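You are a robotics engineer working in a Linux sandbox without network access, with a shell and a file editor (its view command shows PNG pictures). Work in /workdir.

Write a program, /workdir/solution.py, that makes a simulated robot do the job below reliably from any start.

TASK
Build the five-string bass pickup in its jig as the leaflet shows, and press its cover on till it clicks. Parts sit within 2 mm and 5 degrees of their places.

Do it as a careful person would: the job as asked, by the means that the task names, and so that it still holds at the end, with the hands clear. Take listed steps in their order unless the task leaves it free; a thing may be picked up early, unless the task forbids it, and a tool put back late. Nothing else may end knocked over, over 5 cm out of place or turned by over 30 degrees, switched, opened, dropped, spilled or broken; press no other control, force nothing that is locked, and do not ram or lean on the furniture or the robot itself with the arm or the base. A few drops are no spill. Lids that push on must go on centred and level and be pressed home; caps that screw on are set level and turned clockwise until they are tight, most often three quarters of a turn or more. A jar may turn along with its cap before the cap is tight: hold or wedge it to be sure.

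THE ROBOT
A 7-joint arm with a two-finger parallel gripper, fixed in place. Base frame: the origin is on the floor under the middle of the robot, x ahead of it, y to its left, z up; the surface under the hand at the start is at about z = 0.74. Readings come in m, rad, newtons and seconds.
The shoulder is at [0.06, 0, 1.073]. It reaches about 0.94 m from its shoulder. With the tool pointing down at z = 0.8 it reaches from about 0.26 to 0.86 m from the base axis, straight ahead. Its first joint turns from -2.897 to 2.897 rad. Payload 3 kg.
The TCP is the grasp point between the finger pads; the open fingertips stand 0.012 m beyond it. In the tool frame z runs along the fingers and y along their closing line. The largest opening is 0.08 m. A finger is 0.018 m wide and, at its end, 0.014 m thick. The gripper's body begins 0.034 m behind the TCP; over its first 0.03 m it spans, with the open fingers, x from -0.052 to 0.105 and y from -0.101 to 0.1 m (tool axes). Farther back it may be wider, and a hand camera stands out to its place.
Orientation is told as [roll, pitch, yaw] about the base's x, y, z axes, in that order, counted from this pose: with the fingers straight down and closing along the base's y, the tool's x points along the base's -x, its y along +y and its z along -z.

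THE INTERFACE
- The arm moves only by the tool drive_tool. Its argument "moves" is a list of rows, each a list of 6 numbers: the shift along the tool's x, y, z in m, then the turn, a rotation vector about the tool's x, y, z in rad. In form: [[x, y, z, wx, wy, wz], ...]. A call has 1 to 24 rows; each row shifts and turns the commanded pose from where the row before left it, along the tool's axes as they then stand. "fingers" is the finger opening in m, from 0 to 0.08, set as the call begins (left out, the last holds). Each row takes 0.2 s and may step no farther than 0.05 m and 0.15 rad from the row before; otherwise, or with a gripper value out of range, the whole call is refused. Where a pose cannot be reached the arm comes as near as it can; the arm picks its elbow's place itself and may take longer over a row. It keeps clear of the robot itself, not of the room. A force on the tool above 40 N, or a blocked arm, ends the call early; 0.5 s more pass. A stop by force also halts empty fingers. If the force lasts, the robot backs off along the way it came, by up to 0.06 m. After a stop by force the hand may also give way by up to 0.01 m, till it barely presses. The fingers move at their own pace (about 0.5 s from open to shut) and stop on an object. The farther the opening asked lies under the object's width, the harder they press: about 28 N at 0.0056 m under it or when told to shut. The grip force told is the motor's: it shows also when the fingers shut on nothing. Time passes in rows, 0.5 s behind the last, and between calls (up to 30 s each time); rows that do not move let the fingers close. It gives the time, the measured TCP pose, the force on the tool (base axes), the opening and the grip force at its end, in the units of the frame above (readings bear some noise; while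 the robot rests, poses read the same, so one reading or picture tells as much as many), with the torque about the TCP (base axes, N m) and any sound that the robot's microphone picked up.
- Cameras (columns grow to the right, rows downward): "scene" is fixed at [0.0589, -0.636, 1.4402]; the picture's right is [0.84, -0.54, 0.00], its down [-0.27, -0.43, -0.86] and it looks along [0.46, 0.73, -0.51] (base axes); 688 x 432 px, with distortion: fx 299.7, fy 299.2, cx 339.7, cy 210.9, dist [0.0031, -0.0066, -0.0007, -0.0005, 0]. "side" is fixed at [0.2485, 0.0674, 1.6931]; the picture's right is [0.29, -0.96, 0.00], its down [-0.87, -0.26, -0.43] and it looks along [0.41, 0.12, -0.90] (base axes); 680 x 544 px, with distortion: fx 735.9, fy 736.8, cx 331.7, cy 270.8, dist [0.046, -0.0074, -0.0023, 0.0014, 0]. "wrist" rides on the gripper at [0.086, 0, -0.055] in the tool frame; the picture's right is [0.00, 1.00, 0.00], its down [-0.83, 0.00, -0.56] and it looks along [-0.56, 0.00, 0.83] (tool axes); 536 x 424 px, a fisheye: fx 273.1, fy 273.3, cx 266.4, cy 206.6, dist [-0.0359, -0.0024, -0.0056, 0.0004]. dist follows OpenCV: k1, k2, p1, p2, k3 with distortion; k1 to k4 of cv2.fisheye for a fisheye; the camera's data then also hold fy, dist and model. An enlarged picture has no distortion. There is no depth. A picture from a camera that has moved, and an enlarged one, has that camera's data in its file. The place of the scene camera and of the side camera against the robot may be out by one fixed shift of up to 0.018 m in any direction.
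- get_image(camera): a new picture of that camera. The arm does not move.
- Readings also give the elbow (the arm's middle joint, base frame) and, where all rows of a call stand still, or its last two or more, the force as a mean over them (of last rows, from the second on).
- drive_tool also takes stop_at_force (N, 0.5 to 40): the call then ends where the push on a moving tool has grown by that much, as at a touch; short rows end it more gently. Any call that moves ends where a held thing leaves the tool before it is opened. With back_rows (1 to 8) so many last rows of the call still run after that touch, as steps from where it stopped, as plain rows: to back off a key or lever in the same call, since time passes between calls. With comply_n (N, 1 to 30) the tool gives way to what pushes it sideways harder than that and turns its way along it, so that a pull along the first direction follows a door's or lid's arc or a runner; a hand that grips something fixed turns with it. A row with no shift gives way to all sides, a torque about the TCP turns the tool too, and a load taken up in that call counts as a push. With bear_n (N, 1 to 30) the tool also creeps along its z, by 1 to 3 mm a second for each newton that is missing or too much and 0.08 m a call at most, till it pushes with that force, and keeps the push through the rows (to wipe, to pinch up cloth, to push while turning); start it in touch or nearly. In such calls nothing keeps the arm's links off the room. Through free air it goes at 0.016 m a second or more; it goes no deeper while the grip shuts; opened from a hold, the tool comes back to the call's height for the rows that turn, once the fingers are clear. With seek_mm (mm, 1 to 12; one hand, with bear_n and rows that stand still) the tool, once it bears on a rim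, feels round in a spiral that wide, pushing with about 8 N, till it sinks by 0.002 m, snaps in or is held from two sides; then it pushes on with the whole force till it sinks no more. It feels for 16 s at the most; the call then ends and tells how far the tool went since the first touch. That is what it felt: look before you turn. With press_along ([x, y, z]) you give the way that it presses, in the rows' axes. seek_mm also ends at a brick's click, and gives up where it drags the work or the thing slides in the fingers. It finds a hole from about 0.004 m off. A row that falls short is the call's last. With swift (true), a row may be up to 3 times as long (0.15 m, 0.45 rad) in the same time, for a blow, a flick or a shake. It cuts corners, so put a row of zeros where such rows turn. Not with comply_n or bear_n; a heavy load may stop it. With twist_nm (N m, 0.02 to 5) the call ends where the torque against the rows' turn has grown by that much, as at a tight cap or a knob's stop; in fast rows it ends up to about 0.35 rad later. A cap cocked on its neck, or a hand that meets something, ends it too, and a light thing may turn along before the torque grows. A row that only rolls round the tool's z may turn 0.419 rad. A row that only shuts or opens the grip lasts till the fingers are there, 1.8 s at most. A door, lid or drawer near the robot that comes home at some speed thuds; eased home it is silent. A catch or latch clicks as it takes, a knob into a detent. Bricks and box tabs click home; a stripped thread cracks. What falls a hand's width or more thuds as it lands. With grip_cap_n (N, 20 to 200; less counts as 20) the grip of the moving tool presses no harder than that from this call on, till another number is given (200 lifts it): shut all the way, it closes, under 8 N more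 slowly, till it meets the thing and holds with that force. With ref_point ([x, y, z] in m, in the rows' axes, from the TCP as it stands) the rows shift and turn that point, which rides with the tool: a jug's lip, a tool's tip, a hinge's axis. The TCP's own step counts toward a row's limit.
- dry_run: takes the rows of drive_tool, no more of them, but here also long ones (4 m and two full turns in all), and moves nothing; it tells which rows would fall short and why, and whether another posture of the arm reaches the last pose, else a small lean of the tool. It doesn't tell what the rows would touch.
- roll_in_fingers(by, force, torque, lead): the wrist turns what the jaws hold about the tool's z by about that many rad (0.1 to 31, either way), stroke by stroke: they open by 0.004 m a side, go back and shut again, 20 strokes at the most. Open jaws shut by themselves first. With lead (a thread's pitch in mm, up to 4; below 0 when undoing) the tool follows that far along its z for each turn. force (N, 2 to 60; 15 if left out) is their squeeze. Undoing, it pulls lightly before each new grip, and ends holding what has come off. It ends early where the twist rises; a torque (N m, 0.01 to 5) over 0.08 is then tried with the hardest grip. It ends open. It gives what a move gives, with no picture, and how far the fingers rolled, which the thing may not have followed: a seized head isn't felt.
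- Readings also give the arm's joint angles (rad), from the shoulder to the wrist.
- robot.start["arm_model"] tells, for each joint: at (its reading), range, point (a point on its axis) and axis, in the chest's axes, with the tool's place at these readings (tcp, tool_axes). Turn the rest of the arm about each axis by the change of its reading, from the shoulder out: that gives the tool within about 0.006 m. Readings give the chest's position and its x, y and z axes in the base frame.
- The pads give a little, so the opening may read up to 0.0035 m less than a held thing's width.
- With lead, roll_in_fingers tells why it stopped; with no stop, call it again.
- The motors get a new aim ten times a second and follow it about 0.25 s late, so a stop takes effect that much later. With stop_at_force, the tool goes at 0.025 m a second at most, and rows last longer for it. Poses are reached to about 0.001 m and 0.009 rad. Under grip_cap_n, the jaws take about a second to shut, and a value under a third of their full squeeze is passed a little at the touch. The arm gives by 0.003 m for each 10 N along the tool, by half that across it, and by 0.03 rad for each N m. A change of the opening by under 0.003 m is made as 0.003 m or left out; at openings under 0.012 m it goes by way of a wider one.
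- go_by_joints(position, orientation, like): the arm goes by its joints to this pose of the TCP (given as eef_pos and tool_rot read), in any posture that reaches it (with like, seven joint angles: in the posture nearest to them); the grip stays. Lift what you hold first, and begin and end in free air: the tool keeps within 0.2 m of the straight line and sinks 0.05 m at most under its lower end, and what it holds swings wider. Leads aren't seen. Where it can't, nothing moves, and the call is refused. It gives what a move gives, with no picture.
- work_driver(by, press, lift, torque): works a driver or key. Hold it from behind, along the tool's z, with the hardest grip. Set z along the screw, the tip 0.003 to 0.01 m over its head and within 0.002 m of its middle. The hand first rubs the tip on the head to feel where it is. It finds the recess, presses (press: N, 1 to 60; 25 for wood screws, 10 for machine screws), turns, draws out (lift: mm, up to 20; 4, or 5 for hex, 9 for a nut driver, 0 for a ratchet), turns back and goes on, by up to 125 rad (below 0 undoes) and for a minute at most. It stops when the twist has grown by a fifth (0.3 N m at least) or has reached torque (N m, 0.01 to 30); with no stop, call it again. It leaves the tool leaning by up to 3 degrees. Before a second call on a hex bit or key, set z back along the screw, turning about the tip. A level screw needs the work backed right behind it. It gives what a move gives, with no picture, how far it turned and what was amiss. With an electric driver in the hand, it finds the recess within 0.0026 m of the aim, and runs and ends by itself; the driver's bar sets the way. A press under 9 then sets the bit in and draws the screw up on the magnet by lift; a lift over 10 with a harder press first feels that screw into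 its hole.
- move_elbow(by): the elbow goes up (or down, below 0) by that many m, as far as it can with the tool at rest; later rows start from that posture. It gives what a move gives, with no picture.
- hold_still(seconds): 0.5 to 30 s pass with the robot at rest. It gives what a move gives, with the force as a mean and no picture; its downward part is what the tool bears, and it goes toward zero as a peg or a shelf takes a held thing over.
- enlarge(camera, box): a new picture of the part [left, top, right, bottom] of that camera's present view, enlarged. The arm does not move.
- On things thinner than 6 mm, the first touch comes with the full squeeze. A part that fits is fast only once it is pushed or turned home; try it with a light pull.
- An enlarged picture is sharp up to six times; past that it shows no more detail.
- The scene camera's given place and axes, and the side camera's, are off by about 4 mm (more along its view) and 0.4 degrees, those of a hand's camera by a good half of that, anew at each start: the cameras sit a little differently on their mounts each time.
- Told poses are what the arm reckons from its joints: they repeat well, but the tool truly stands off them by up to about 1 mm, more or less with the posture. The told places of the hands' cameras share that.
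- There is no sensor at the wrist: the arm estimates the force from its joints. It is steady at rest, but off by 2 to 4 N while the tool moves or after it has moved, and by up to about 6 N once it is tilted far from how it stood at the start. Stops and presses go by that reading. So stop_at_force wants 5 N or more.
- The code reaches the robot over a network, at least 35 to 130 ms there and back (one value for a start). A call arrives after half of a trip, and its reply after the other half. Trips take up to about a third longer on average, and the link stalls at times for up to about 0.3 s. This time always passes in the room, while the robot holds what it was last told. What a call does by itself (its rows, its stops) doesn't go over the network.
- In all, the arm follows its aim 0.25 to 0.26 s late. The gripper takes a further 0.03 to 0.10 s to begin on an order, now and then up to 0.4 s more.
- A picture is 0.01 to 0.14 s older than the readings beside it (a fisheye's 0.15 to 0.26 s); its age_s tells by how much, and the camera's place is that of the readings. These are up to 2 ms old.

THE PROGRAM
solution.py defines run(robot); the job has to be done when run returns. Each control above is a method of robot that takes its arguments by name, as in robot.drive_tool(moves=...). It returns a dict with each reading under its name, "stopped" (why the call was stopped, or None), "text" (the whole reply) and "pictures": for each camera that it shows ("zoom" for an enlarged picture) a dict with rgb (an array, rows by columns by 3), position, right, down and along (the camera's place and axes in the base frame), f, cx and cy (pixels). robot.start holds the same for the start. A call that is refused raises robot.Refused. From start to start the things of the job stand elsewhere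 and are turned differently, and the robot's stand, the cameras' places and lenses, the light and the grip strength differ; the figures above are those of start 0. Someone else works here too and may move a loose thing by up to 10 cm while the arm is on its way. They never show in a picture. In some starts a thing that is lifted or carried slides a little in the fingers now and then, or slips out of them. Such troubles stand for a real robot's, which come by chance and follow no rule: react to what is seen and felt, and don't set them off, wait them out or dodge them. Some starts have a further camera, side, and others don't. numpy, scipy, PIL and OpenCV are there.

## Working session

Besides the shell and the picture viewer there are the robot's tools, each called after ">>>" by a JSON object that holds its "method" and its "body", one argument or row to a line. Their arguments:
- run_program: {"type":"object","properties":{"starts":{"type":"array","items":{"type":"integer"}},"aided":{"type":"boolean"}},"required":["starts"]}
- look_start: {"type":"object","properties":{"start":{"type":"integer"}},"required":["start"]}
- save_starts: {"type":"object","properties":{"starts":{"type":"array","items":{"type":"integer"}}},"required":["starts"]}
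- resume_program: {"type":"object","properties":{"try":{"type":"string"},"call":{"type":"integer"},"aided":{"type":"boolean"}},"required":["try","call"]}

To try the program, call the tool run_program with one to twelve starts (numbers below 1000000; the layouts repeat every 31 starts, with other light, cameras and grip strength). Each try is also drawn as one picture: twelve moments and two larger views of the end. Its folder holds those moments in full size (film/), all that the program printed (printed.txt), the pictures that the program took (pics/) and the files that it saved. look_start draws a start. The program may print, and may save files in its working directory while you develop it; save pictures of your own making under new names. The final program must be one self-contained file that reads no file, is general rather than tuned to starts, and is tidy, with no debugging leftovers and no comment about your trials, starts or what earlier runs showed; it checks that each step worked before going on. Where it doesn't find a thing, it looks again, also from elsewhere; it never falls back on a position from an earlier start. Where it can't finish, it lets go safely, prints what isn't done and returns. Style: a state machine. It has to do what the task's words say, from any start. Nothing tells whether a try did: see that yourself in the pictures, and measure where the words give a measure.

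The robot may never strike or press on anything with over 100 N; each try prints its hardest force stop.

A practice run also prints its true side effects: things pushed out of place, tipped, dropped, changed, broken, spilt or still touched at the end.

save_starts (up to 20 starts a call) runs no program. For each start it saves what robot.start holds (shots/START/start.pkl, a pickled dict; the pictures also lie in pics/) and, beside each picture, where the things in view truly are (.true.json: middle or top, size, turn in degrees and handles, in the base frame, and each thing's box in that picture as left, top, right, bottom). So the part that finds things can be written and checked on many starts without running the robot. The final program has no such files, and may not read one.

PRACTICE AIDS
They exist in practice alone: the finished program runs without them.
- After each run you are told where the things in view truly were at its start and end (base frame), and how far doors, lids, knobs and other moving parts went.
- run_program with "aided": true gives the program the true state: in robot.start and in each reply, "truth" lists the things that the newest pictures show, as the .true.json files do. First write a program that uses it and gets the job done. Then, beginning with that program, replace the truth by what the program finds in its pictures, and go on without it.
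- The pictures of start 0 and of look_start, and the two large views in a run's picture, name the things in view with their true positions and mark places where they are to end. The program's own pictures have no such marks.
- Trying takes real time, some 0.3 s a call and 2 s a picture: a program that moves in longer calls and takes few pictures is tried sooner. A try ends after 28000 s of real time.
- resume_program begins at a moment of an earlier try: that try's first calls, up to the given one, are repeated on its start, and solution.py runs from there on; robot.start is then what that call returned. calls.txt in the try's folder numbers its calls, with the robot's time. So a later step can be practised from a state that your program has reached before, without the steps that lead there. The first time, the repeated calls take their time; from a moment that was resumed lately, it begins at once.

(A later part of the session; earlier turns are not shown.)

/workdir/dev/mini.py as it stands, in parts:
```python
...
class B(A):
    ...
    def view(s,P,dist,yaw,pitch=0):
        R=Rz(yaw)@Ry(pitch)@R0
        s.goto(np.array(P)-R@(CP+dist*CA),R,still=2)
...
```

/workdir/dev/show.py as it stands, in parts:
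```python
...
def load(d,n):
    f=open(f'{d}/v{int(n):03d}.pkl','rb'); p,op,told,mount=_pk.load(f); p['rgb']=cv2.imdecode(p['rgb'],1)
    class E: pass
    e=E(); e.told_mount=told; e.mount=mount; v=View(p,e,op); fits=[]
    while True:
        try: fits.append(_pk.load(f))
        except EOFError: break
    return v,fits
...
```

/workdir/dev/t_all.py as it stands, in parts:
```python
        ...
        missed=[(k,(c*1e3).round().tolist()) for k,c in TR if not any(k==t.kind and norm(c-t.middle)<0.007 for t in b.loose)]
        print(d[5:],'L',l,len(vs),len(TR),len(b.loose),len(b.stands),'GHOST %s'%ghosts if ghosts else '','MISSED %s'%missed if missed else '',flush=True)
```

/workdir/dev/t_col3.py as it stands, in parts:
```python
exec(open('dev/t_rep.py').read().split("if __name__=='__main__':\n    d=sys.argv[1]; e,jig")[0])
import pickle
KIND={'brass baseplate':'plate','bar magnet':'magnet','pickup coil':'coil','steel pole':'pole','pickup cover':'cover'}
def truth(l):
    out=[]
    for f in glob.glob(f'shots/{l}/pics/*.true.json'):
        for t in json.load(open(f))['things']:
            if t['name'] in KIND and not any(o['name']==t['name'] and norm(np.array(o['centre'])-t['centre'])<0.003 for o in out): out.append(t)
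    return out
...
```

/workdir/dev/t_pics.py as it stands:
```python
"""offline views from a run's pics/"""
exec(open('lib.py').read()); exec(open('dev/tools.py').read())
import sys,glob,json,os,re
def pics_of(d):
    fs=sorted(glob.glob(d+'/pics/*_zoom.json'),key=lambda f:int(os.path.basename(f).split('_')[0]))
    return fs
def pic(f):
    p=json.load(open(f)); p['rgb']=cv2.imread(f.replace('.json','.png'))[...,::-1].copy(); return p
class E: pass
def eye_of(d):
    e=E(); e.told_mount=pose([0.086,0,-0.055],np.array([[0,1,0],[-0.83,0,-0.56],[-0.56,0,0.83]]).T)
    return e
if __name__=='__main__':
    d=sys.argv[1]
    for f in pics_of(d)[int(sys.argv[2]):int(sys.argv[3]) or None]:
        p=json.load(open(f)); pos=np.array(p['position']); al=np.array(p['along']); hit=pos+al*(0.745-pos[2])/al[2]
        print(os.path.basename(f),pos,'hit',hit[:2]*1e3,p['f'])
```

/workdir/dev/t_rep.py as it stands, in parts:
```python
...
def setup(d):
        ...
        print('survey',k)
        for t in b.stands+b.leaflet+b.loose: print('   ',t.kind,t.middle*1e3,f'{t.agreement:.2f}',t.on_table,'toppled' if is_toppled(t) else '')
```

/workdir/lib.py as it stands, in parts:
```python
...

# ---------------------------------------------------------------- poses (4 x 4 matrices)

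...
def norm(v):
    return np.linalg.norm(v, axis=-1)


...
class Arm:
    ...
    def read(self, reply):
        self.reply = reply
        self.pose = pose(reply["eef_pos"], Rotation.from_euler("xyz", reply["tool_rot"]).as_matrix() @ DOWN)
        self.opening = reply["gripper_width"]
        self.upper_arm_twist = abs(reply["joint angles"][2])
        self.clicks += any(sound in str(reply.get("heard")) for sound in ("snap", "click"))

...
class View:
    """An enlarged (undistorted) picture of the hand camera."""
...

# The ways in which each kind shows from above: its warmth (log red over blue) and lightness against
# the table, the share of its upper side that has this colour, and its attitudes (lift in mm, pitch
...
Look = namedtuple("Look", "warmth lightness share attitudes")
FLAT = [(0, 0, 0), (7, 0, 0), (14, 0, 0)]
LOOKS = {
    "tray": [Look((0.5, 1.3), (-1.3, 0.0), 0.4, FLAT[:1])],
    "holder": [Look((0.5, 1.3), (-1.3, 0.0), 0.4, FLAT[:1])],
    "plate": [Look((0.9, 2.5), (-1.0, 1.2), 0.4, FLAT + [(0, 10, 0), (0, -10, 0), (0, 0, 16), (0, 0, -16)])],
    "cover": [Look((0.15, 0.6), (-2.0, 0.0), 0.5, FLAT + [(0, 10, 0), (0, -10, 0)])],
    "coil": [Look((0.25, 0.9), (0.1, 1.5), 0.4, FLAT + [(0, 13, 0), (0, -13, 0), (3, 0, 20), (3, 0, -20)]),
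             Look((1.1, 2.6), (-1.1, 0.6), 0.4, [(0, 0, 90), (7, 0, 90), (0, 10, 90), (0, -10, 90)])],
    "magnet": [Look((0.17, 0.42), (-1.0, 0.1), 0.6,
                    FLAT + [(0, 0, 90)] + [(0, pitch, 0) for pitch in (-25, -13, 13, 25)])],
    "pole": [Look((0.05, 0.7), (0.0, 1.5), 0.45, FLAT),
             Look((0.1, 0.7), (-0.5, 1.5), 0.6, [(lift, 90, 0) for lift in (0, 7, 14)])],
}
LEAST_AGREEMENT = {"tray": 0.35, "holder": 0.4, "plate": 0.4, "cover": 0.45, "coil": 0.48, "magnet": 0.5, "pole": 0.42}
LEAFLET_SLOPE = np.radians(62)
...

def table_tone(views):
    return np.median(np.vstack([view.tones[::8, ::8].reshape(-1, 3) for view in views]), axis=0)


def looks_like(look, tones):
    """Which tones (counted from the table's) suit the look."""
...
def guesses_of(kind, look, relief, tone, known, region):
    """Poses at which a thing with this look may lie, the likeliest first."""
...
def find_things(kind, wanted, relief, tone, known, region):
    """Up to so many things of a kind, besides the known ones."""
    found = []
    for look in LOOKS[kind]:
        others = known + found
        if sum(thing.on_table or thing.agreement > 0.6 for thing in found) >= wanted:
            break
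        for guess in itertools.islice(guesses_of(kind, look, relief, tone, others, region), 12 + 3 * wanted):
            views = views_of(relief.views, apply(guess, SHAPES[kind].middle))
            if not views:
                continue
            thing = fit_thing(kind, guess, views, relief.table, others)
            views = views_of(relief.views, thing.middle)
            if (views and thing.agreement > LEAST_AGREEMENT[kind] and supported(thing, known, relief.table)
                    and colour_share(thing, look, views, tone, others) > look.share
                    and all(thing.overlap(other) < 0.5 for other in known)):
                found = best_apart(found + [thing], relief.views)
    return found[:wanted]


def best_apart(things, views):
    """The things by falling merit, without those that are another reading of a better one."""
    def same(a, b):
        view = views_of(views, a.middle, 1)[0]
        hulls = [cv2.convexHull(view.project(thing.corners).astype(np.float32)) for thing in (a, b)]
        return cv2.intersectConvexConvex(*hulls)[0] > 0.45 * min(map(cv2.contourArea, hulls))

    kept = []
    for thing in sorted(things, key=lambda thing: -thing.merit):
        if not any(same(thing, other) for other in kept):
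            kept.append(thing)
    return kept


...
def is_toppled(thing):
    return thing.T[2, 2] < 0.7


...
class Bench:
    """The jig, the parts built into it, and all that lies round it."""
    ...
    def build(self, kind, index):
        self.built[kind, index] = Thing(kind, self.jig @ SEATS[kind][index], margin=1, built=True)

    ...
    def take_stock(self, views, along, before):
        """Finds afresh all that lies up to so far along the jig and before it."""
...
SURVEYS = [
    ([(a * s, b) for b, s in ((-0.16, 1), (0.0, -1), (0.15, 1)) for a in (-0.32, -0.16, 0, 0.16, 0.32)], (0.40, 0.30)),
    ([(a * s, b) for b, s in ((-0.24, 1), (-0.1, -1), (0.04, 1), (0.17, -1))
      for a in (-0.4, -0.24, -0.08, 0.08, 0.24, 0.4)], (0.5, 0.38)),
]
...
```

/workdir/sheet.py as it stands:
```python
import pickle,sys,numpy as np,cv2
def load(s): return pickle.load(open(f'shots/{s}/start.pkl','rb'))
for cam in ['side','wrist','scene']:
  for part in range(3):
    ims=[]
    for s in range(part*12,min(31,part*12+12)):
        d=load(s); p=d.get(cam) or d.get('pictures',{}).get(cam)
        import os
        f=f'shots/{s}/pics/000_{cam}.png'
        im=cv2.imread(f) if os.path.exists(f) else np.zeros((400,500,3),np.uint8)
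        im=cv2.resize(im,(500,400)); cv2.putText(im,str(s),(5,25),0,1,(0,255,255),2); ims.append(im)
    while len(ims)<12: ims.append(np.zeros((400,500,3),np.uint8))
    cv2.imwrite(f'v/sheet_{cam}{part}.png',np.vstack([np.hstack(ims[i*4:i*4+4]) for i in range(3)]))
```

```bash
cd /workdir && cat > dev/t_tone.py <<'EOF'
exec(open('dev/t_pics.py').read().split("if __name__")[0])
from collections import Counter
def groups_of(d):
    fs=pics_of(d); foc=[json.load(open(f))['f'] for f in fs]
    sf=Counter(round(x,1) for x in foc[:40]).most_common(1)[0][0]
    out=[];cur=[]
    for i,(f,x) in enumerate(zip(fs,foc)):
        if abs(x-sf)<0.2: cur.append(f)
        else:
            if len(cur)>5: out.append((cur,fs[i:i+2] if out else []))
            cur=[]
    if len(cur)>5: out.append((cur,[]))
    return out
def tones(fs):
    return np.vstack([cv2.GaussianBlur(np.log(pic(f)['rgb'].astype(np.float32)+15),(0,0),0.9)[::8,::8].reshape(-1,3) for f in fs])
if __name__=='__main__':
  for d in sys.argv[1:]:
    gs=groups_of(d)
    if len(gs)<2: continue
    print(d)
    for g,c in gs[:8]:
        row=[]
        for t in (tones(g),tones(g+c)):
            m=np.median(t,axis=0); w=t[:,0]-t[:,2]
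            row.append('med %.3f p10 %.3f p20 %.3f p30 %.3f p50 %.3f L %.2f'%(m[0]-m[2],*np.percentile(w,[10,20,30,50]),m.mean()))
        print('  ',len(g),' | '.join(row))
EOF
python dev/t_tone.py runs/06[234]_* runs/056_start339 runs/055_*
```

```text
runs/062_start311
   15 med -0.248 p10 -0.319 p20 -0.307 p30 -0.299 p50 -0.283 L 4.60 | med -0.248 p10 -0.319 p20 -0.307 p30 -0.299 p50 -0.283 L 4.60
   15 med -0.257 p10 -0.320 p20 -0.309 p30 -0.300 p50 -0.285 L 4.61 | med -0.243 p10 -0.319 p20 -0.307 p30 -0.299 p50 -0.283 L 4.58
   15 med -0.263 p10 -0.320 p20 -0.309 p30 -0.300 p50 -0.284 L 4.59 | med -0.252 p10 -0.319 p20 -0.307 p30 -0.299 p50 -0.282 L 4.57
   15 med -0.267 p10 -0.320 p20 -0.309 p30 -0.300 p50 -0.285 L 4.62 | med -0.256 p10 -0.319 p20 -0.308 p30 -0.299 p50 -0.283 L 4.60
   15 med -0.266 p10 -0.320 p20 -0.309 p30 -0.301 p50 -0.285 L 4.61 | med -0.252 p10 -0.319 p20 -0.308 p30 -0.299 p50 -0.283 L 4.60
runs/062_start312
   15 med -0.126 p10 -0.208 p20 -0.198 p30 -0.190 p50 -0.176 L 4.63 | med -0.126 p10 -0.208 p20 -0.198 p30 -0.190 p50 -0.176 L 4.63
   15 med -0.147 p10 -0.209 p20 -0.198 p30 -0.191 p50 -0.177 L 4.65 | med -0.128 p10 -0.207 p20 -0.197 p30 -0.189 p50 -0.175 L 4.63
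runs/062_start314
   15 med -0.170 p10 -0.243 p20 -0.232 p30 -0.224 p50 -0.209 L 4.53 | med -0.170 p10 -0.243 p20 -0.232 p30 -0.224 p50 -0.209 L 4.53
   15 med -0.177 p10 -0.242 p20 -0.232 p30 -0.224 p50 -0.210 L 4.55 | med -0.159 p10 -0.241 p20 -0.231 p30 -0.222 p50 -0.207 L 4.53
   15 med -0.176 p10 -0.243 p20 -0.233 p30 -0.225 p50 -0.211 L 4.54 | med -0.158 p10 -0.242 p20 -0.231 p30 -0.223 p50 -0.208 L 4.52
   15 med -0.180 p10 -0.243 p20 -0.232 p30 -0.225 p50 -0.211 L 4.53 | med -0.160 p10 -0.241 p20 -0.231 p30 -0.223 p50 -0.207 L 4.51
   15 med -0.185 p10 -0.242 p20 -0.232 p30 -0.224 p50 -0.210 L 4.54 | med -0.164 p10 -0.241 p20 -0.231 p30 -0.222 p50 -0.207 L 4.52
runs/062_start315
   15 med -0.020 p10 -0.120 p20 -0.109 p30 -0.102 p50 -0.087 L 4.49 | med -0.020 p10 -0.120 p20 -0.109 p30 -0.102 p50 -0.087 L 4.49
   15 med -0.037 p10 -0.120 p20 -0.110 p30 -0.102 p50 -0.088 L 4.49 | med -0.022 p10 -0.119 p20 -0.108 p30 -0.100 p50 -0.085 L 4.46
runs/062_start316
   15 med -0.186 p10 -0.262 p20 -0.253 p30 -0.247 p50 -0.235 L 4.79 | med -0.186 p10 -0.262 p20 -0.253 p30 -0.247 p50 -0.235 L 4.79
   15 med -0.209 p10 -0.261 p20 -0.253 p30 -0.247 p50 -0.235 L 4.80 | med -0.195 p10 -0.260 p20 -0.252 p30 -0.246 p50 -0.233 L 4.79
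   15 med -0.209 p10 -0.261 p20 -0.253 p30 -0.246 p50 -0.235 L 4.79 | med -0.194 p10 -0.260 p20 -0.252 p30 -0.246 p50 -0.233 L 4.77
runs/063_start318
   15 med -0.173 p10 -0.254 p20 -0.243 p30 -0.236 p50 -0.222 L 4.56 | med -0.173 p10 -0.254 p20 -0.243 p30 -0.236 p50 -0.222 L 4.56
   15 med -0.181 p10 -0.254 p20 -0.244 p30 -0.237 p50 -0.224 L 4.58 | med -0.165 p10 -0.253 p20 -0.243 p30 -0.236 p50 -0.222 L 4.57
   15 med -0.190 p10 -0.254 p20 -0.244 p30 -0.237 p50 -0.224 L 4.56 | med -0.177 p10 -0.253 p20 -0.243 p30 -0.236 p50 -0.223 L 4.55
   15 med -0.190 p10 -0.254 p20 -0.244 p30 -0.237 p50 -0.224 L 4.56 | med -0.176 p10 -0.253 p20 -0.243 p30 -0.236 p50 -0.222 L 4.56
runs/063_start320
   15 med -0.136 p10 -0.199 p20 -0.189 p30 -0.181 p50 -0.167 L 4.58 | med -0.136 p10 -0.199 p20 -0.189 p30 -0.181 p50 -0.167 L 4.58
   15 med -0.136 p10 -0.199 p20 -0.189 p30 -0.181 p50 -0.167 L 4.57 | med -0.105 p10 -0.197 p20 -0.187 p30 -0.179 p50 -0.163 L 4.54
   15 med -0.142 p10 -0.199 p20 -0.189 p30 -0.182 p50 -0.168 L 4.57 | med -0.125 p10 -0.198 p20 -0.188 p30 -0.180 p50 -0.165 L 4.55
runs/063_start321
   15 med -0.197 p10 -0.263 p20 -0.253 p30 -0.246 p50 -0.232 L 4.73 | med -0.197 p10 -0.263 p20 -0.253 p30 -0.246 p50 -0.232 L 4.73
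   15 med -0.213 p10 -0.264 p20 -0.254 p30 -0.247 p50 -0.235 L 4.75 | med -0.202 p10 -0.262 p20 -0.253 p30 -0.246 p50 -0.233 L 4.74
runs/063_start323
   15 med -0.131 p10 -0.214 p20 -0.203 p30 -0.195 p50 -0.180 L 4.65 | med -0.131 p10 -0.214 p20 -0.203 p30 -0.195 p50 -0.180 L 4.65
   15 med -0.138 p10 -0.213 p20 -0.202 p30 -0.194 p50 -0.179 L 4.65 | med -0.113 p10 -0.213 p20 -0.201 p30 -0.193 p50 -0.177 L 4.63
   15 med -0.138 p10 -0.214 p20 -0.203 p30 -0.195 p50 -0.180 L 4.65 | med -0.118 p10 -0.213 p20 -0.202 p30 -0.193 p50 -0.178 L 4.64
   15 med -0.137 p10 -0.213 p20 -0.202 p30 -0.194 p50 -0.179 L 4.64 | med -0.116 p10 -0.212 p20 -0.201 p30 -0.193 p50 -0.177 L 4.62
   15 med -0.133 p10 -0.214 p20 -0.202 p30 -0.194 p50 -0.179 L 4.62 | med -0.109 p10 -0.212 p20 -0.201 p30 -0.193 p50 -0.177 L 4.61
runs/063_start324
   15 med -0.096 p10 -0.161 p20 -0.150 p30 -0.143 p50 -0.128 L 4.63 | med -0.096 p10 -0.161 p20 -0.150 p30 -0.143 p50 -0.128 L 4.63
   15 med -0.109 p10 -0.161 p20 -0.151 p30 -0.144 p50 -0.130 L 4.64 | med -0.093 p10 -0.160 p20 -0.150 p30 -0.142 p50 -0.127 L 4.63
runs/064_start327
   15 med -0.090 p10 -0.155 p20 -0.145 p30 -0.137 p50 -0.123 L 4.50 | med -0.090 p10 -0.155 p20 -0.145 p30 -0.137 p50 -0.123 L 4.50
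   15 med -0.086 p10 -0.155 p20 -0.145 p30 -0.138 p50 -0.123 L 4.50 | med -0.058 p10 -0.154 p20 -0.143 p30 -0.135 p50 -0.118 L 4.47
   15 med -0.100 p10 -0.156 p20 -0.146 p30 -0.138 p50 -0.124 L 4.50 | med -0.085 p10 -0.155 p20 -0.144 p30 -0.137 p50 -0.122 L 4.48
runs/064_start328
   15 med -0.194 p10 -0.257 p20 -0.247 p30 -0.239 p50 -0.226 L 4.66 | med -0.194 p10 -0.257 p20 -0.247 p30 -0.239 p50 -0.226 L 4.66
   15 med -0.201 p10 -0.257 p20 -0.247 p30 -0.240 p50 -0.226 L 4.67 | med -0.181 p10 -0.255 p20 -0.246 p30 -0.238 p50 -0.224 L 4.64
   15 med -0.195 p10 -0.257 p20 -0.247 p30 -0.240 p50 -0.227 L 4.65 | med -0.181 p10 -0.255 p20 -0.245 p30 -0.238 p50 -0.225 L 4.64
runs/064_start330
   15 med -0.117 p10 -0.190 p20 -0.179 p30 -0.172 p50 -0.157 L 4.52 | med -0.117 p10 -0.190 p20 -0.179 p30 -0.172 p50 -0.157 L 4.52
   15 med -0.120 p10 -0.189 p20 -0.179 p30 -0.172 p50 -0.158 L 4.53 | med -0.098 p10 -0.188 p20 -0.178 p30 -0.171 p50 -0.156 L 4.51
   24 med -0.111 p10 -0.190 p20 -0.179 p30 -0.171 p50 -0.156 L 4.50 | med -0.100 p10 -0.189 p20 -0.178 p30 -0.170 p50 -0.155 L 4.50
   15 med -0.123 p10 -0.190 p20 -0.179 p30 -0.172 p50 -0.158 L 4.52 | med -0.104 p10 -0.189 p20 -0.178 p30 -0.171 p50 -0.156 L 4.50
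   24 med -0.111 p10 -0.190 p20 -0.179 p30 -0.171 p50 -0.156 L 4.51 | med -0.099 p10 -0.189 p20 -0.178 p30 -0.170 p50 -0.155 L 4.50
   15 med -0.122 p10 -0.190 p20 -0.180 p30 -0.172 p50 -0.158 L 4.53 | med -0.100 p10 -0.189 p20 -0.178 p30 -0.170 p50 -0.156 L 4.52
   15 med -0.126 p10 -0.190 p20 -0.180 p30 -0.172 p50 -0.158 L 4.50 | med -0.106 p10 -0.189 p20 -0.179 p30 -0.171 p50 -0.156 L 4.48
   15 med -0.124 p10 -0.190 p20 -0.179 p30 -0.172 p50 -0.158 L 4.52 | med -0.100 p10 -0.189 p20 -0.178 p30 -0.170 p50 -0.155 L 4.49
runs/064_start332
   15 med -0.094 p10 -0.154 p20 -0.145 p30 -0.138 p50 -0.126 L 4.68 | med -0.094 p10 -0.154 p20 -0.145 p30 -0.138 p50 -0.126 L 4.68
   15 med -0.107 p10 -0.155 p20 -0.145 p30 -0.138 p50 -0.126 L 4.66 | med -0.094 p10 -0.153 p20 -0.144 p30 -0.137 p50 -0.124 L 4.64
runs/064_start336
   15 med 0.032 p10 -0.099 p20 -0.088 p30 -0.080 p50 -0.065 L 4.43 | med 0.032 p10 -0.099 p20 -0.088 p30 -0.080 p50 -0.065 L 4.43
   15 med 0.030 p10 -0.099 p20 -0.089 p30 -0.082 p50 -0.066 L 4.43 | med 0.063 p10 -0.098 p20 -0.088 p30 -0.080 p50 -0.064 L 4.42
   24 med 0.031 p10 -0.100 p20 -0.089 p30 -0.081 p50 -0.064 L 4.40 | med 0.050 p10 -0.099 p20 -0.088 p30 -0.080 p50 -0.063 L 4.40
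   15 med 0.024 p10 -0.099 p20 -0.089 p30 -0.081 p50 -0.066 L 4.43 | med 0.055 p10 -0.098 p20 -0.088 p30 -0.079 p50 -0.063 L 4.42
   24 med 0.034 p10 -0.099 p20 -0.088 p30 -0.080 p50 -0.064 L 4.40 | med 0.053 p10 -0.098 p20 -0.087 p30 -0.079 p50 -0.062 L 4.40
   15 med 0.025 p10 -0.099 p20 -0.089 p30 -0.081 p50 -0.065 L 4.40 | med 0.057 p10 -0.098 p20 -0.087 p30 -0.079 p50 -0.063 L 4.39
   24 med 0.030 p10 -0.099 p20 -0.088 p30 -0.080 p50 -0.064 L 4.41 | med 0.045 p10 -0.098 p20 -0.087 p30 -0.079 p50 -0.062 L 4.40
   24 med 0.030 p10 -0.099 p20 -0.089 p30 -0.080 p50 -0.064 L 4.39 | med 0.047 p10 -0.098 p20 -0.088 p30 -0.079 p50 -0.062 L 4.38
runs/056_start339
   15 med -0.172 p10 -0.256 p20 -0.244 p30 -0.234 p50 -0.216 L 4.20 | med -0.172 p10 -0.256 p20 -0.244 p30 -0.234 p50 -0.216 L 4.20
   15 med -0.187 p10 -0.257 p20 -0.245 p30 -0.235 p50 -0.217 L 4.22 | med -0.177 p10 -0.256 p20 -0.244 p30 -0.234 p50 -0.214 L 4.21
   15 med -0.190 p10 -0.256 p20 -0.244 p30 -0.235 p50 -0.217 L 4.22 | med -0.180 p10 -0.255 p20 -0.243 p30 -0.233 p50 -0.214 L 4.21
   15 med -0.191 p10 -0.256 p20 -0.244 p30 -0.235 p50 -0.217 L 4.22 | med -0.180 p10 -0.255 p20 -0.243 p30 -0.233 p50 -0.214 L 4.21
   15 med -0.190 p10 -0.257 p20 -0.244 p30 -0.235 p50 -0.217 L 4.24 | med -0.180 p10 -0.256 p20 -0.243 p30 -0.233 p50 -0.214 L 4.24
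   15 med -0.190 p10 -0.256 p20 -0.244 p30 -0.235 p50 -0.217 L 4.23 | med -0.179 p10 -0.255 p20 -0.243 p30 -0.233 p50 -0.214 L 4.22
   24 med -0.179 p10 -0.263 p20 -0.252 p30 -0.242 p50 -0.223 L 4.26 | med -0.171 p10 -0.263 p20 -0.251 p30 -0.241 p50 -0.220 L 4.25
   24 med -0.178 p10 -0.264 p20 -0.252 p30 -0.242 p50 -0.223 L 4.28 | med -0.170 p10 -0.263 p20 -0.251 p30 -0.241 p50 -0.221 L 4.27
runs/055_start319
   15 med -0.100 p10 -0.189 p20 -0.179 p30 -0.172 p50 -0.159 L 4.67 | med -0.100 p10 -0.189 p20 -0.179 p30 -0.172 p50 -0.159 L 4.67
   15 med -0.107 p10 -0.189 p20 -0.180 p30 -0.173 p50 -0.160 L 4.67 | med -0.091 p10 -0.188 p20 -0.179 p30 -0.172 p50 -0.159 L 4.67
   15 med -0.112 p10 -0.189 p20 -0.180 p30 -0.173 p50 -0.160 L 4.69 | med -0.096 p10 -0.188 p20 -0.179 p30 -0.172 p50 -0.159 L 4.68
runs/055_start329
   15 med -0.063 p10 -0.145 p20 -0.135 p30 -0.127 p50 -0.115 L 4.82 | med -0.063 p10 -0.145 p20 -0.135 p30 -0.127 p50 -0.115 L 4.82
   15 med -0.071 p10 -0.145 p20 -0.135 p30 -0.128 p50 -0.116 L 4.81 | med -0.051 p10 -0.144 p20 -0.134 p30 -0.126 p50 -0.113 L 4.79
   15 med -0.070 p10 -0.145 p20 -0.135 p30 -0.128 p50 -0.116 L 4.82 | med -0.046 p10 -0.144 p20 -0.134 p30 -0.127 p50 -0.113 L 4.80
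   15 med -0.077 p10 -0.145 p20 -0.135 p30 -0.128 p50 -0.116 L 4.84 | med -0.062 p10 -0.144 p20 -0.134 p30 -0.127 p50 -0.114 L 4.82
runs/055_start331
   15 med -0.153 p10 -0.219 p20 -0.208 p30 -0.200 p50 -0.185 L 4.61 | med -0.153 p10 -0.219 p20 -0.208 p30 -0.200 p50 -0.185 L 4.61
   15 med -0.165 p10 -0.218 p20 -0.207 p30 -0.200 p50 -0.187 L 4.61 | med -0.149 p10 -0.216 p20 -0.206 p30 -0.198 p50 -0.184 L 4.59
   15 med -0.167 p10 -0.218 p20 -0.208 p30 -0.200 p50 -0.187 L 4.61 | med -0.154 p10 -0.216 p20 -0.206 p30 -0.198 p50 -0.184 L 4.59
runs/055_start335
   15 med -0.131 p10 -0.198 p20 -0.190 p30 -0.183 p50 -0.172 L 4.74 | med -0.131 p10 -0.198 p20 -0.190 p30 -0.183 p50 -0.172 L 4.74
   15 med -0.132 p10 -0.198 p20 -0.189 p30 -0.182 p50 -0.170 L 4.75 | med -0.117 p10 -0.197 p20 -0.188 p30 -0.181 p50 -0.168 L 4.73
   15 med -0.129 p10 -0.198 p20 -0.189 p30 -0.183 p50 -0.171 L 4.74 | med -0.110 p10 -0.198 p20 -0.189 p30 -0.182 p50 -0.170 L 4.72
   15 med -0.142 p10 -0.198 p20 -0.189 p30 -0.183 p50 -0.172 L 4.75 | med -0.125 p10 -0.197 p20 -0.188 p30 -0.182 p50 -0.169 L 4.74
   15 med -0.135 p10 -0.198 p20 -0.189 p30 -0.183 p50 -0.172 L 4.74 | med -0.114 p10 -0.197 p20 -0.188 p30 -0.182 p50 -0.169 L 4.72
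runs/055_start337
   15 med -0.286 p10 -0.347 p20 -0.338 p30 -0.331 p50 -0.319 L 4.73 | med -0.286 p10 -0.347 p20 -0.338 p30 -0.331 p50 -0.319 L 4.73
   15 med -0.295 p10 -0.347 p20 -0.338 p30 -0.331 p50 -0.319 L 4.74 | med -0.281 p10 -0.346 p20 -0.336 p30 -0.329 p50 -0.317 L 4.72
   15 med -0.296 p10 -0.347 p20 -0.338 p30 -0.331 p50 -0.320 L 4.74 | med -0.281 p10 -0.346 p20 -0.336 p30 -0.330 p50 -0.318 L 4.71
   15 med -0.299 p10 -0.347 p20 -0.338 p30 -0.331 p50 -0.320 L 4.73 | med -0.286 p10 -0.346 p20 -0.336 p30 -0.329 p50 -0.318 L 4.71
```

```bash
cd /workdir && python - <<'EOF'
p='src/g_things.py'; s=open(p).read()
old=s[s.index('LOOKS = {'):s.index('LEAST_AGREEMENT')]
new='''LOOKS = {
    "tray": [Look((0.55, 1.35), (-1.3, 0.0), 0.4, FLAT[:1])],
    "holder": [Look((0.55, 1.35), (-1.3, 0.0), 0.4, FLAT[:1])],
    "plate": [Look((0.95, 2.55), (-1.0, 1.2), 0.4, FLAT + [(0, 10, 0), (0, -10, 0), (0, 0, 16), (0, 0, -16)])],
    "cover": [Look((0.2, 0.65), (-2.0, 0.0), 0.5, FLAT + [(0, 10, 0), (0, -10, 0)])],
    "coil": [Look((0.3, 0.95), (0.1, 1.5), 0.4, FLAT + [(0, 13, 0), (0, -13, 0), (3, 0, 20), (3, 0, -20)]),
             Look((1.15, 2.65), (-1.1, 0.6), 0.4, [(0, 0, 90), (7, 0, 90), (0, 10, 90), (0, -10, 90)])],
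    "magnet": [Look((0.21, 0.46), (-1.0, 0.1), 0.6,
                    FLAT + [(0, 0, 90)] + [(0, pitch, 0) for pitch in (-25, -13, 13, 25)])],
    "pole": [Look((0.1, 0.75), (0.0, 1.5), 0.45, FLAT),
             Look((0.15, 0.75), (-0.5, 1.5), 0.6, [(lift, 90, 0) for lift in (0, 7, 14)])],
}
'''
s=s.replace(old,new)
s=s.replace('''def table_tone(views):
    return np.median(np.vstack([view.tones[::8, ::8].reshape(-1, 3) for view in views]), axis=0)
''','''def table_tone(views):
    """A tone with the middle lightness and the middle warmth of the views, which the table fills for the most part."""
    tones = np.vstack([view.tones[::8, ::8].reshape(-1, 3) for view in views])
    return np.median(tones.mean(axis=1)) + np.median(tones[:, 0] - tones[:, 2]) * np.array([0.5, 0, -0.5])
''')
s=s.replace('''        for guess in itertools.islice(guesses_of(kind, look, relief, tone, others, region), 12 + 3 * wanted):
            views''','''        for count, guess in enumerate(guesses_of(kind, look, relief, tone, others, region)):
            if count >= (12 if found else 36) + 3 * wanted:
                break
            views''')
open(p,'w').write(s)
EOF
cp lib.py v/lib_old.py; python build.py && awk 'length>120' src/*.py; cat build.py; cat src/e_search.py | sed -n 60,153p
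```

```text
"""python build.py [dev-file ...] : src/*.py (+ dev files) -> solution.py"""
import sys,glob
txt=''.join(open(f).read() for f in sorted(glob.glob('src/*.py')))
open('lib.py','w').write(txt)
for f in sys.argv[1:]: txt+='\n\n'+open(f).read()
if len(sys.argv)>1 and sys.argv[1]!='-': open('solution.py','w').write(txt)
compile(txt,'solution.py','exec')
    def lifting(self, view, height):
        """Moves a flattened view from the table's plane to one that is higher."""
        eye = (view.camera[:3, 3] - self.origin) / self.cell
        scale = 1 - height / self.cell / eye[2]
        return np.c_[np.eye(2) * scale, eye[:2] * (1 - scale)]

    def cells(self, points):
        index = np.rint((points - self.origin) / [self.cell, self.cell, self.LEVEL]).astype(np.int32)
        x, y, z = (np.clip(index[..., i], 0, n - 1) for i, n in enumerate(self.shown.shape[::-1]))
        return (z * self.size[1] + y) * self.size[0] + x

    def places(self, mask, every=2):
        """The table's points under the cells of a mask."""
        y, x = np.nonzero(mask[::every, ::every])
        return self.origin + np.c_[x, y, 0 * x] * self.cell * every

    def score(self, outline, positions, axes):
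        """How well an outline lies on edges, for many poses at once."""
        points, tangents = outline
        cells = self.cells(positions[:, None] + points @ axes.transpose(0, 2, 1))
        return (self.edges.ravel()[cells] * unturn(tangents @ axes.transpose(0, 2, 1))).real.mean(axis=1)

    def gather(self, volume, points, places):
        """The volume's values at the points, as they stand over each of many places."""
        middle = self.origin + np.r_[self.size, 0] // 2 * self.cell
        offsets = self.cells(middle + points) - self.cells(middle)
        return volume.ravel().take(self.cells(places)[:, None] + offsets, mode="clip")


def unturn(directions):
    return (directions[..., 0] - 1j * directions[..., 1]) ** 2


def outline_of(shape, attitude, count=64):
    """Points and directions of the edges that a shape in this attitude shows from above."""
    up = attitude[2, :3]
    index = shape.visible(shape.middle + up * 100)
    index = index[np.abs(shape.tangents[index] @ up) < 0.7]
    marks = np.cumsum(shape.weights[index])
    index = index[np.searchsorted(marks, (np.arange(count) + 0.5) / count * marks[-1])]
    return shape.points[index], shape.tangents[index]


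def resting(shape, lift=0, pitch=0, roll=0):
    """A pose with the shape's middle over the origin and its lowest point at lift (mm and degrees)."""
    T = turn(Y * np.radians(pitch)) @ turn(X * np.radians(roll)) @ shift(*-shape.middle)
    return shift(z=lift * MM - apply(T, shape.corners)[:, 2].min()) @ T


def upper_side(shape, T, step=2 * MM):
    corners = apply(T, shape.corners)
    places = grid(corners.min(axis=0) + step / 2, corners.max(axis=0), step)
    heights = shape.top(shift(z=1) @ T, places)
    return np.c_[places, heights - 1][heights > 0]


def scan(relief, shape, attitudes, places, yaws, apart, suits=None):
    """Yields the best poses, some way apart, among all places, yaws and attitudes.

    They are judged by the edges round them and, if given, by a volume that tells where the colour suits."""
    best = np.zeros(len(places))
    poses = np.zeros((len(places), 4, 4))
    for attitude in attitudes:
        points, tangents = outline_of(shape, attitude)
        face = upper_side(shape, attitude)
        face = np.random.default_rng(0).permutation(face)[:24]
        for yaw in yaws:
            T = turn(Z * yaw) @ attitude
            directions = unturn(tangents @ T[:3, :3].T).astype(np.complex64)
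            scores = (relief.gather(relief.edges, apply(T, points), places) @ directions).real / len(points)
            if suits is not None:
                scores *= np.minimum(1.4 * relief.gather(suits, apply(turn(Z * yaw), face), places).mean(axis=1), 1)
            better = scores > best
            best[better], poses[better] = scores[better], T
    poses[:, :3, 3] += places
    while best.max(initial=0) > 0.2:
        chosen = best.argmax()
        best[norm(places - places[chosen]) < apart] = 0
        yield poses[chosen]


def climb(relief, shape, T, spread):
    """Improves a pose by random trials that close in on the best."""
    outline, dice = outline_of(shape, T), np.random.default_rng(0)
    corners = shape.solids[0].corners
    for scale in (1.0, 1.0, 0.7, 0.7, 0.5, 0.35, 0.25):
        steps = np.vstack([np.zeros(6), dice.normal(size=(400, 6)) * spread * scale])
        axes = T[:3, :3] @ Rotation.from_rotvec(steps[:, 3:]).as_matrix()
        positions = apply(T, shape.middle + steps[:, :3]) - axes @ shape.middle
        sunk = relief.table - positions[:, 2] - (axes[:, 2] @ corners.T).min(axis=1)
        positions[:, 2] += np.maximum(sunk, 0)
        best = relief.score(outline, positions, axes).argmax()
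        T = pose(positions[best], axes[best])
    return T
```

```bash
cd /workdir && cat > dev/t_all2.py <<'EOF'
"""first survey of clean runs against the truth"""
import os
exec(open('dev/t_rep.py').read().split("if __name__=='__main__':\n    d=sys.argv[1]; e,jig")[0])
if os.environ.get('OLD'):
    src=open('v/lib_old.py').read(); exec(src[src.index('# The ways in which each kind shows'):src.index('# ---------------------------------------------------------------- ',src.index('def best_apart'))])
KIND={'brass baseplate':'plate','bar magnet':'magnet','pickup coil':'coil','steel pole':'pole','pickup cover':'cover'}
def truth(l):
    out=[]
    for f in glob.glob(f'shots/{l}/pics/*.true.json'):
        for t in json.load(open(f))['things']:
            if t['name'] in KIND and not any(k==KIND[t['name']] and norm(c-t['centre'])<0.003 for k,c in out): out.append((KIND[t['name']],np.array(t['centre'])))
    return out
import time
for d in sys.argv[1:]:
    try: e,jig,groups=setup(d); vs=[View(pic(f),e,0.08) for f in groups[0]]
    except Exception as x: print(d,'skip',repr(x)[:50]); continue
    l=int(d.split('start')[1])%31; t0=time.time()
    b=Bench(jig); b.take_stock(vs,0.4,0.3); TR=truth(l)
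    ghosts=[(t.kind,np.round(t.middle*1e3).tolist(),round(float(t.agreement),2)) for t in b.loose if not any(k==t.kind and norm(c-t.middle)<0.007 for k,c in TR)]
    missed=[(k,(c*1e3).round().tolist()) for k,c in TR if not any(k==t.kind and norm(c-t.middle)<0.007 for t in b.loose)]
    print(d[5:],'L',l,len(vs),len(TR),len(b.loose),len(b.stands),'%.0fs'%(time.time()-t0),'GHOST %s'%ghosts if ghosts else '','MISSED %s'%missed if missed else '',flush=True)
EOF
export OMP_NUM_THREADS=1 OPENBLAS_NUM_THREADS=1
(python dev/t_all2.py runs/055_* runs/062_* runs/063_start31* runs/063_start320 runs/063_start321 > v/n1.txt 2>&1 &) ; timeout 570 python dev/t_all2.py runs/056_* runs/064_* runs/063_start32[345] > v/n2.txt 2>&1; cat v/n1.txt v/n2.txt
```

```text
055_start317 L 7 15 16 16 2 23s  
055_start319 L 9 15 16 16 2 33s  
055_start329 L 19 15 16 16 2 24s  
055_start331 L 21 15 16 16 2 25s  
055_start335 L 25 15 16 16 2 24s  
055_start337 L 27 15 16 16 2 22s  
062_start311 L 1 15 16 16 2 33s  
062_start312 L 2 15 16 16 2 31s  
062_start314 L 4 15 16 16 2 34s  
062_start315 L 5 15 16 16 2 32s  
062_start316 L 6 15 16 16 2 26s  
062_start370 L 29 15 16 16 2 25s  
063_start318 L 8 15 16 16 2 31s  
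063_start320 L 10 15 16 16 2 23s  
063_start321 L 11 15 16 16 2 30s  
056_start310 L 0 15 16 16 2 25s  
056_start313 L 3 15 16 16 2 32s  
056_start322 L 12 15 16 16 2 30s  
056_start326 L 16 15 16 16 2 25s GHOST [('coil', [51.0, 639.0, 746.0], 0.58)] MISSED [('coil', [34.0, 636.0, 749.0])]
056_start333 L 23 15 16 16 2 30s  
056_start339 L 29 15 16 16 2 26s  
064_start327 L 17 15 16 16 2 25s  
064_start328 L 18 15 16 16 2 24s  
064_start330 L 20 15 16 16 2 31s  
064_start332 L 22 15 16 16 2 33s  
064_start334 L 24 15 16 16 2 25s  
064_start336 L 26 15 16 16 2 32s  
063_start323 L 13 15 16 16 2 31s  
063_start324 L 14 15 16 16 2 26s  
063_start325 L 15 15 16 16 2 31s  
```

```bash
cd /workdir && export OMP_NUM_THREADS=1 OPENBLAS_NUM_THREADS=1
(OLD=1 python dev/t_all2.py runs/056_start326 > v/n1.txt 2>&1 &)
cat > dev/t_336c.py <<'EOF'
exec(open('dev/t_rep.py').read().split("if __name__=='__main__':\n    d=sys.argv[1]; e,jig")[0])
import time
d='runs/064_start336'
e,jig,groups=setup(d); fs=pics_of(d); print(len(groups))
for k in map(int,sys.argv[1:]):
    i=fs.index(groups[k][-1]); t0=time.time()
    views=[View(pic(f),e,0.08) for f in groups[k]+fs[i+1:i+3]]
    b=Bench(jig); b.build('plate',0)
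    if k>2: b.build('magnet',0)
    b.take_stock(views,*SURVEYS[len(views)>17][1])
    print('survey',k,len(views),'%.0fs'%(time.time()-t0),Counter(t.kind for t in b.loose) if 0 else len(b.loose))
    for t in b.loose:
        if t.kind=='magnet': print('   ',t.kind,t.middle*1e3,f'{t.agreement:.2f}',t.on_table,'toppled' if is_toppled(t) else '')
EOF
python dev/t_336c.py 1 2 3 5 8 9; cat v/n1.txt
```

```text
25
survey 1 17 32s 15
    magnet [241.17 517.5  742.96] 0.90 True 
    magnet [466.37 263.24 742.96] 0.85 True 
survey 2 26 40s 15
    magnet [241.   517.4  742.96] 0.94 True 
    magnet [466.33 263.31 742.96] 0.92 True 
survey 3 17 30s 14
    magnet [241.28 517.45 742.96] 0.87 True 
survey 5 17 30s 14
    magnet [241.15 517.51 742.96] 0.87 True 
survey 8 17 28s 14
    magnet [246.63 517.27 745.96] 0.88 True toppled
survey 9 26 34s 14
    magnet [246.67 517.14 745.96] 0.93 True toppled
056_start326 L 16 15 16 16 2 25s GHOST [('coil', [51.0, 639.0, 746.0], 0.58)] MISSED [('coil', [34.0, 636.0, 749.0])]
```

```bash
cd /workdir && cp lib.py solution.py && ls runs/064_start330 && wc -l runs/064_start330/calls.txt && grep -n -i "stop" runs/064_start330/calls.txt | head -40; head -5 runs/064_start330/calls.txt | cut -c1-300; cat dev/sheet.py
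```

```text
calls.txt
film
film.png
pics
printed.txt
solution.py
1151 runs/064_start330/calls.txt
1 2.0 s drive_tool
2 2.1 s enlarge
3 4.8 s drive_tool
4 4.9 s enlarge
5 8.3 s drive_tool
"""python dev/sheet.py rundir n n n -> v/a.png (zoom pics by call number)"""
import sys,cv2,numpy as np
d=sys.argv[1]; ims=[]
for n in sys.argv[2:]:
    im=cv2.imread(f'{d}/pics/{int(n):03d}_zoom.png'); s=420/max(im.shape[:2]); im=cv2.resize(im,None,fx=s,fy=s,interpolation=cv2.INTER_AREA)
    im=np.clip(255*(im/255.)**0.75,0,255).astype(np.uint8)
    cv2.putText(im,n,(5,20),0,0.7,(0,255,255),2); ims.append(im)
H=max(i.shape[0] for i in ims); W=max(i.shape[1] for i in ims); c=min(len(ims),3)
out=np.zeros((H*-(-len(ims)//c),W*c,3),np.uint8)
for k,i in enumerate(ims): out[k//c*H:k//c*H+i.shape[0],k%c*W:k%c*W+i.shape[1]]=i
cv2.imwrite('v/a.png',out)
```

```bash
cd /workdir && python - <<'EOF'
exec(open('dev/t_tone.py').read().split("if __name__=='__main__':\n  for")[0])
d='runs/064_start330'
for g,c in groups_of(d): print(os.path.basename(g[0]),os.path.basename(g[-1]),len(g))
print(os.path.basename(pics_of(d)[-1]))
EOF
```

```text
022_zoom.json 055_zoom.json 15
177_zoom.json 207_zoom.json 15
230_zoom.json 278_zoom.json 24
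300_zoom.json 329_zoom.json 15
352_zoom.json 400_zoom.json 24
422_zoom.json 451_zoom.json 15
480_zoom.json 509_zoom.json 15
538_zoom.json 567_zoom.json 15
599_zoom.json 628_zoom.json 15
653_zoom.json 681_zoom.json 15
782_zoom.json 811_zoom.json 15
992_zoom.json 1020_zoom.json 15
1211_zoom.json
```

```bash
cd /workdir && python dev/t_pics.py runs/064_start330 0 0 | awk '{print $1, $(NF-2), $(NF-1), $NF}' | awk '{split($1,a,"_"); if (a[1]+0>55 && a[1]+0<830) print}' | python -c "
import sys
prev=None
for l in sys.stdin:
    f=float(l.split()[-1])
    if prev is None or abs(f-prev)>0.3: print(l.strip().replace('_zoom.json',''),end=' ; ')
    prev=f
"
```

```text
060 [344.08 519.74] 798.3 ; 066 [334.33 517.07] 773.5 ; 071 [346.5 504.43] 616.2 ; 082 [464.84 450.59] 466.1 ; 085 [468.58 446.66] 476.1 ; 096 [455.65 465.35] 533.0 ; 101 [447.45 465.64] 510.4 ; 105 [423.68 566.61] 1075.1 ; 115 [431.08 538.77] 905.0 ; 125 [471.81 460.26] 537.6 ; 127 [476.87 456.33] 526.2 ; 130 [478.52 455.57] 546.3 ; 132 [476.18 456.02] 531.7 ; 134 [477.61 455.03] 548.3 ; 149 [454.93 465.41] 533.0 ; 153 [447.89 465.71] 513.8 ; 159 [522.55 623.44] 1161.5 ; 165 [554.99 627.02] 833.8 ; 177 [110.29 575.19] 549.7 ; 211 465.9 ] 534.6 ; 215 [448.02 466.17] 515.5 ; 220 [484.65 519.44] 1050.8 ; 224 [483.55 521.73] 1214.3 ; 230 -2.24 575.34] 549.7 ; 282 [455.24 465.26] 533.6 ; 286 [447.56 465.91] 513.1 ; 291 [484.66 518.59] 1050.8 ; 295 [483.2 521.45] 1203.3 ; 300 [111.22 576.09] 549.7 ; 334 [455.52 465.94] 531.9 ; 338 [447.16 465.49] 513.6 ; 343 [484.25 519.05] 1050.8 ; 347 [483.78 520.14] 1203.3 ; 352 -1.85 577.65] 549.7 ; 404 [454.36 466.17] 532.7 ; 408 465.5 ] 513.8 ; 413 [484.96 518.75] 1049.8 ; 417 520.2 ] 1203.3 ; 422 [110.56 576.55] 549.7 ; 455 [454.53 465.73] 533.2 ; 459 [447.16 466.23] 512.8 ; 464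 [485.05 519.17] 1050.8 ; 468 [483.59 521.41] 1192.6 ; 472 [458.33 495.89] 701.0 ; 480 [111.14 577.47] 549.7 ; 513 [455.82 465.96] 531.4 ; 517 [448.51 465.82] 513.3 ; 522 [479.89 515.73] 1050.8 ; 526 [480.22 516.95] 1180.8 ; 530 [462.24 499.58] 717.0 ; 538 [111.77 576.18] 549.7 ; 571 [454.44 465.48] 533.0 ; 575 [447.38 466.23] 512.8 ; 580 [496.42 533.32] 1042.6 ; 584 [497.92 535.06] 1179.5 ; 588 [518.54 512.98] 836.4 ; 599 [111.94 576.62] 549.7 ; 632 [455.51 465.64] 531.9 ; 636 466. ] 513.6 ; 641 [481.3 519.11] 1042.6 ; 645 [464.12 503.61] 691.5 ; 653 [110.79 576.26] 549.7 ; 685 [455.52 465.68] 533.0 ; 690 [447.13 465.16] 513.6 ; 694 [492.7 535.73] 1042.6 ; 698 [492.97 538.22] 1200.6 ; 702 [514.48 514.18] 845.6 ; 711 445.3 ] 531.4 ; 713 441.9 ] 556.9 ; 724 [455.51 466.45] 531.9 ; 728 [446.74 465.99] 515.0 ; 732 769.9 ] 975.1 ; 736 [405.44 759.28] 923.8 ; 740 [414.1 725.26] 993.3 ; 750 [471.99 460.02] 665.2 ; 753 [479.15 453.82] 624.1 ; 762 [454.77 465.68] 535.9 ; 766 465.5 ] 513.6 ; 770 [563.98 382.46] 905.8 ; 774 [551.21 369.68] 567.5 ; 782 [111.54 576.18] 549.7 ; 815 [456.78 465.03] 532.2 ; 819 [447.17 466.02] 512.8 ; 823 [571.07 397.65] 905.0 ; 828 [609.28 363.74] 763.0 ; 
```

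```bash
cd /workdir && python dev/sheet.py runs/064_start330 159 165 211 220 224 472 530 588 702
```

```text
(no output)
```

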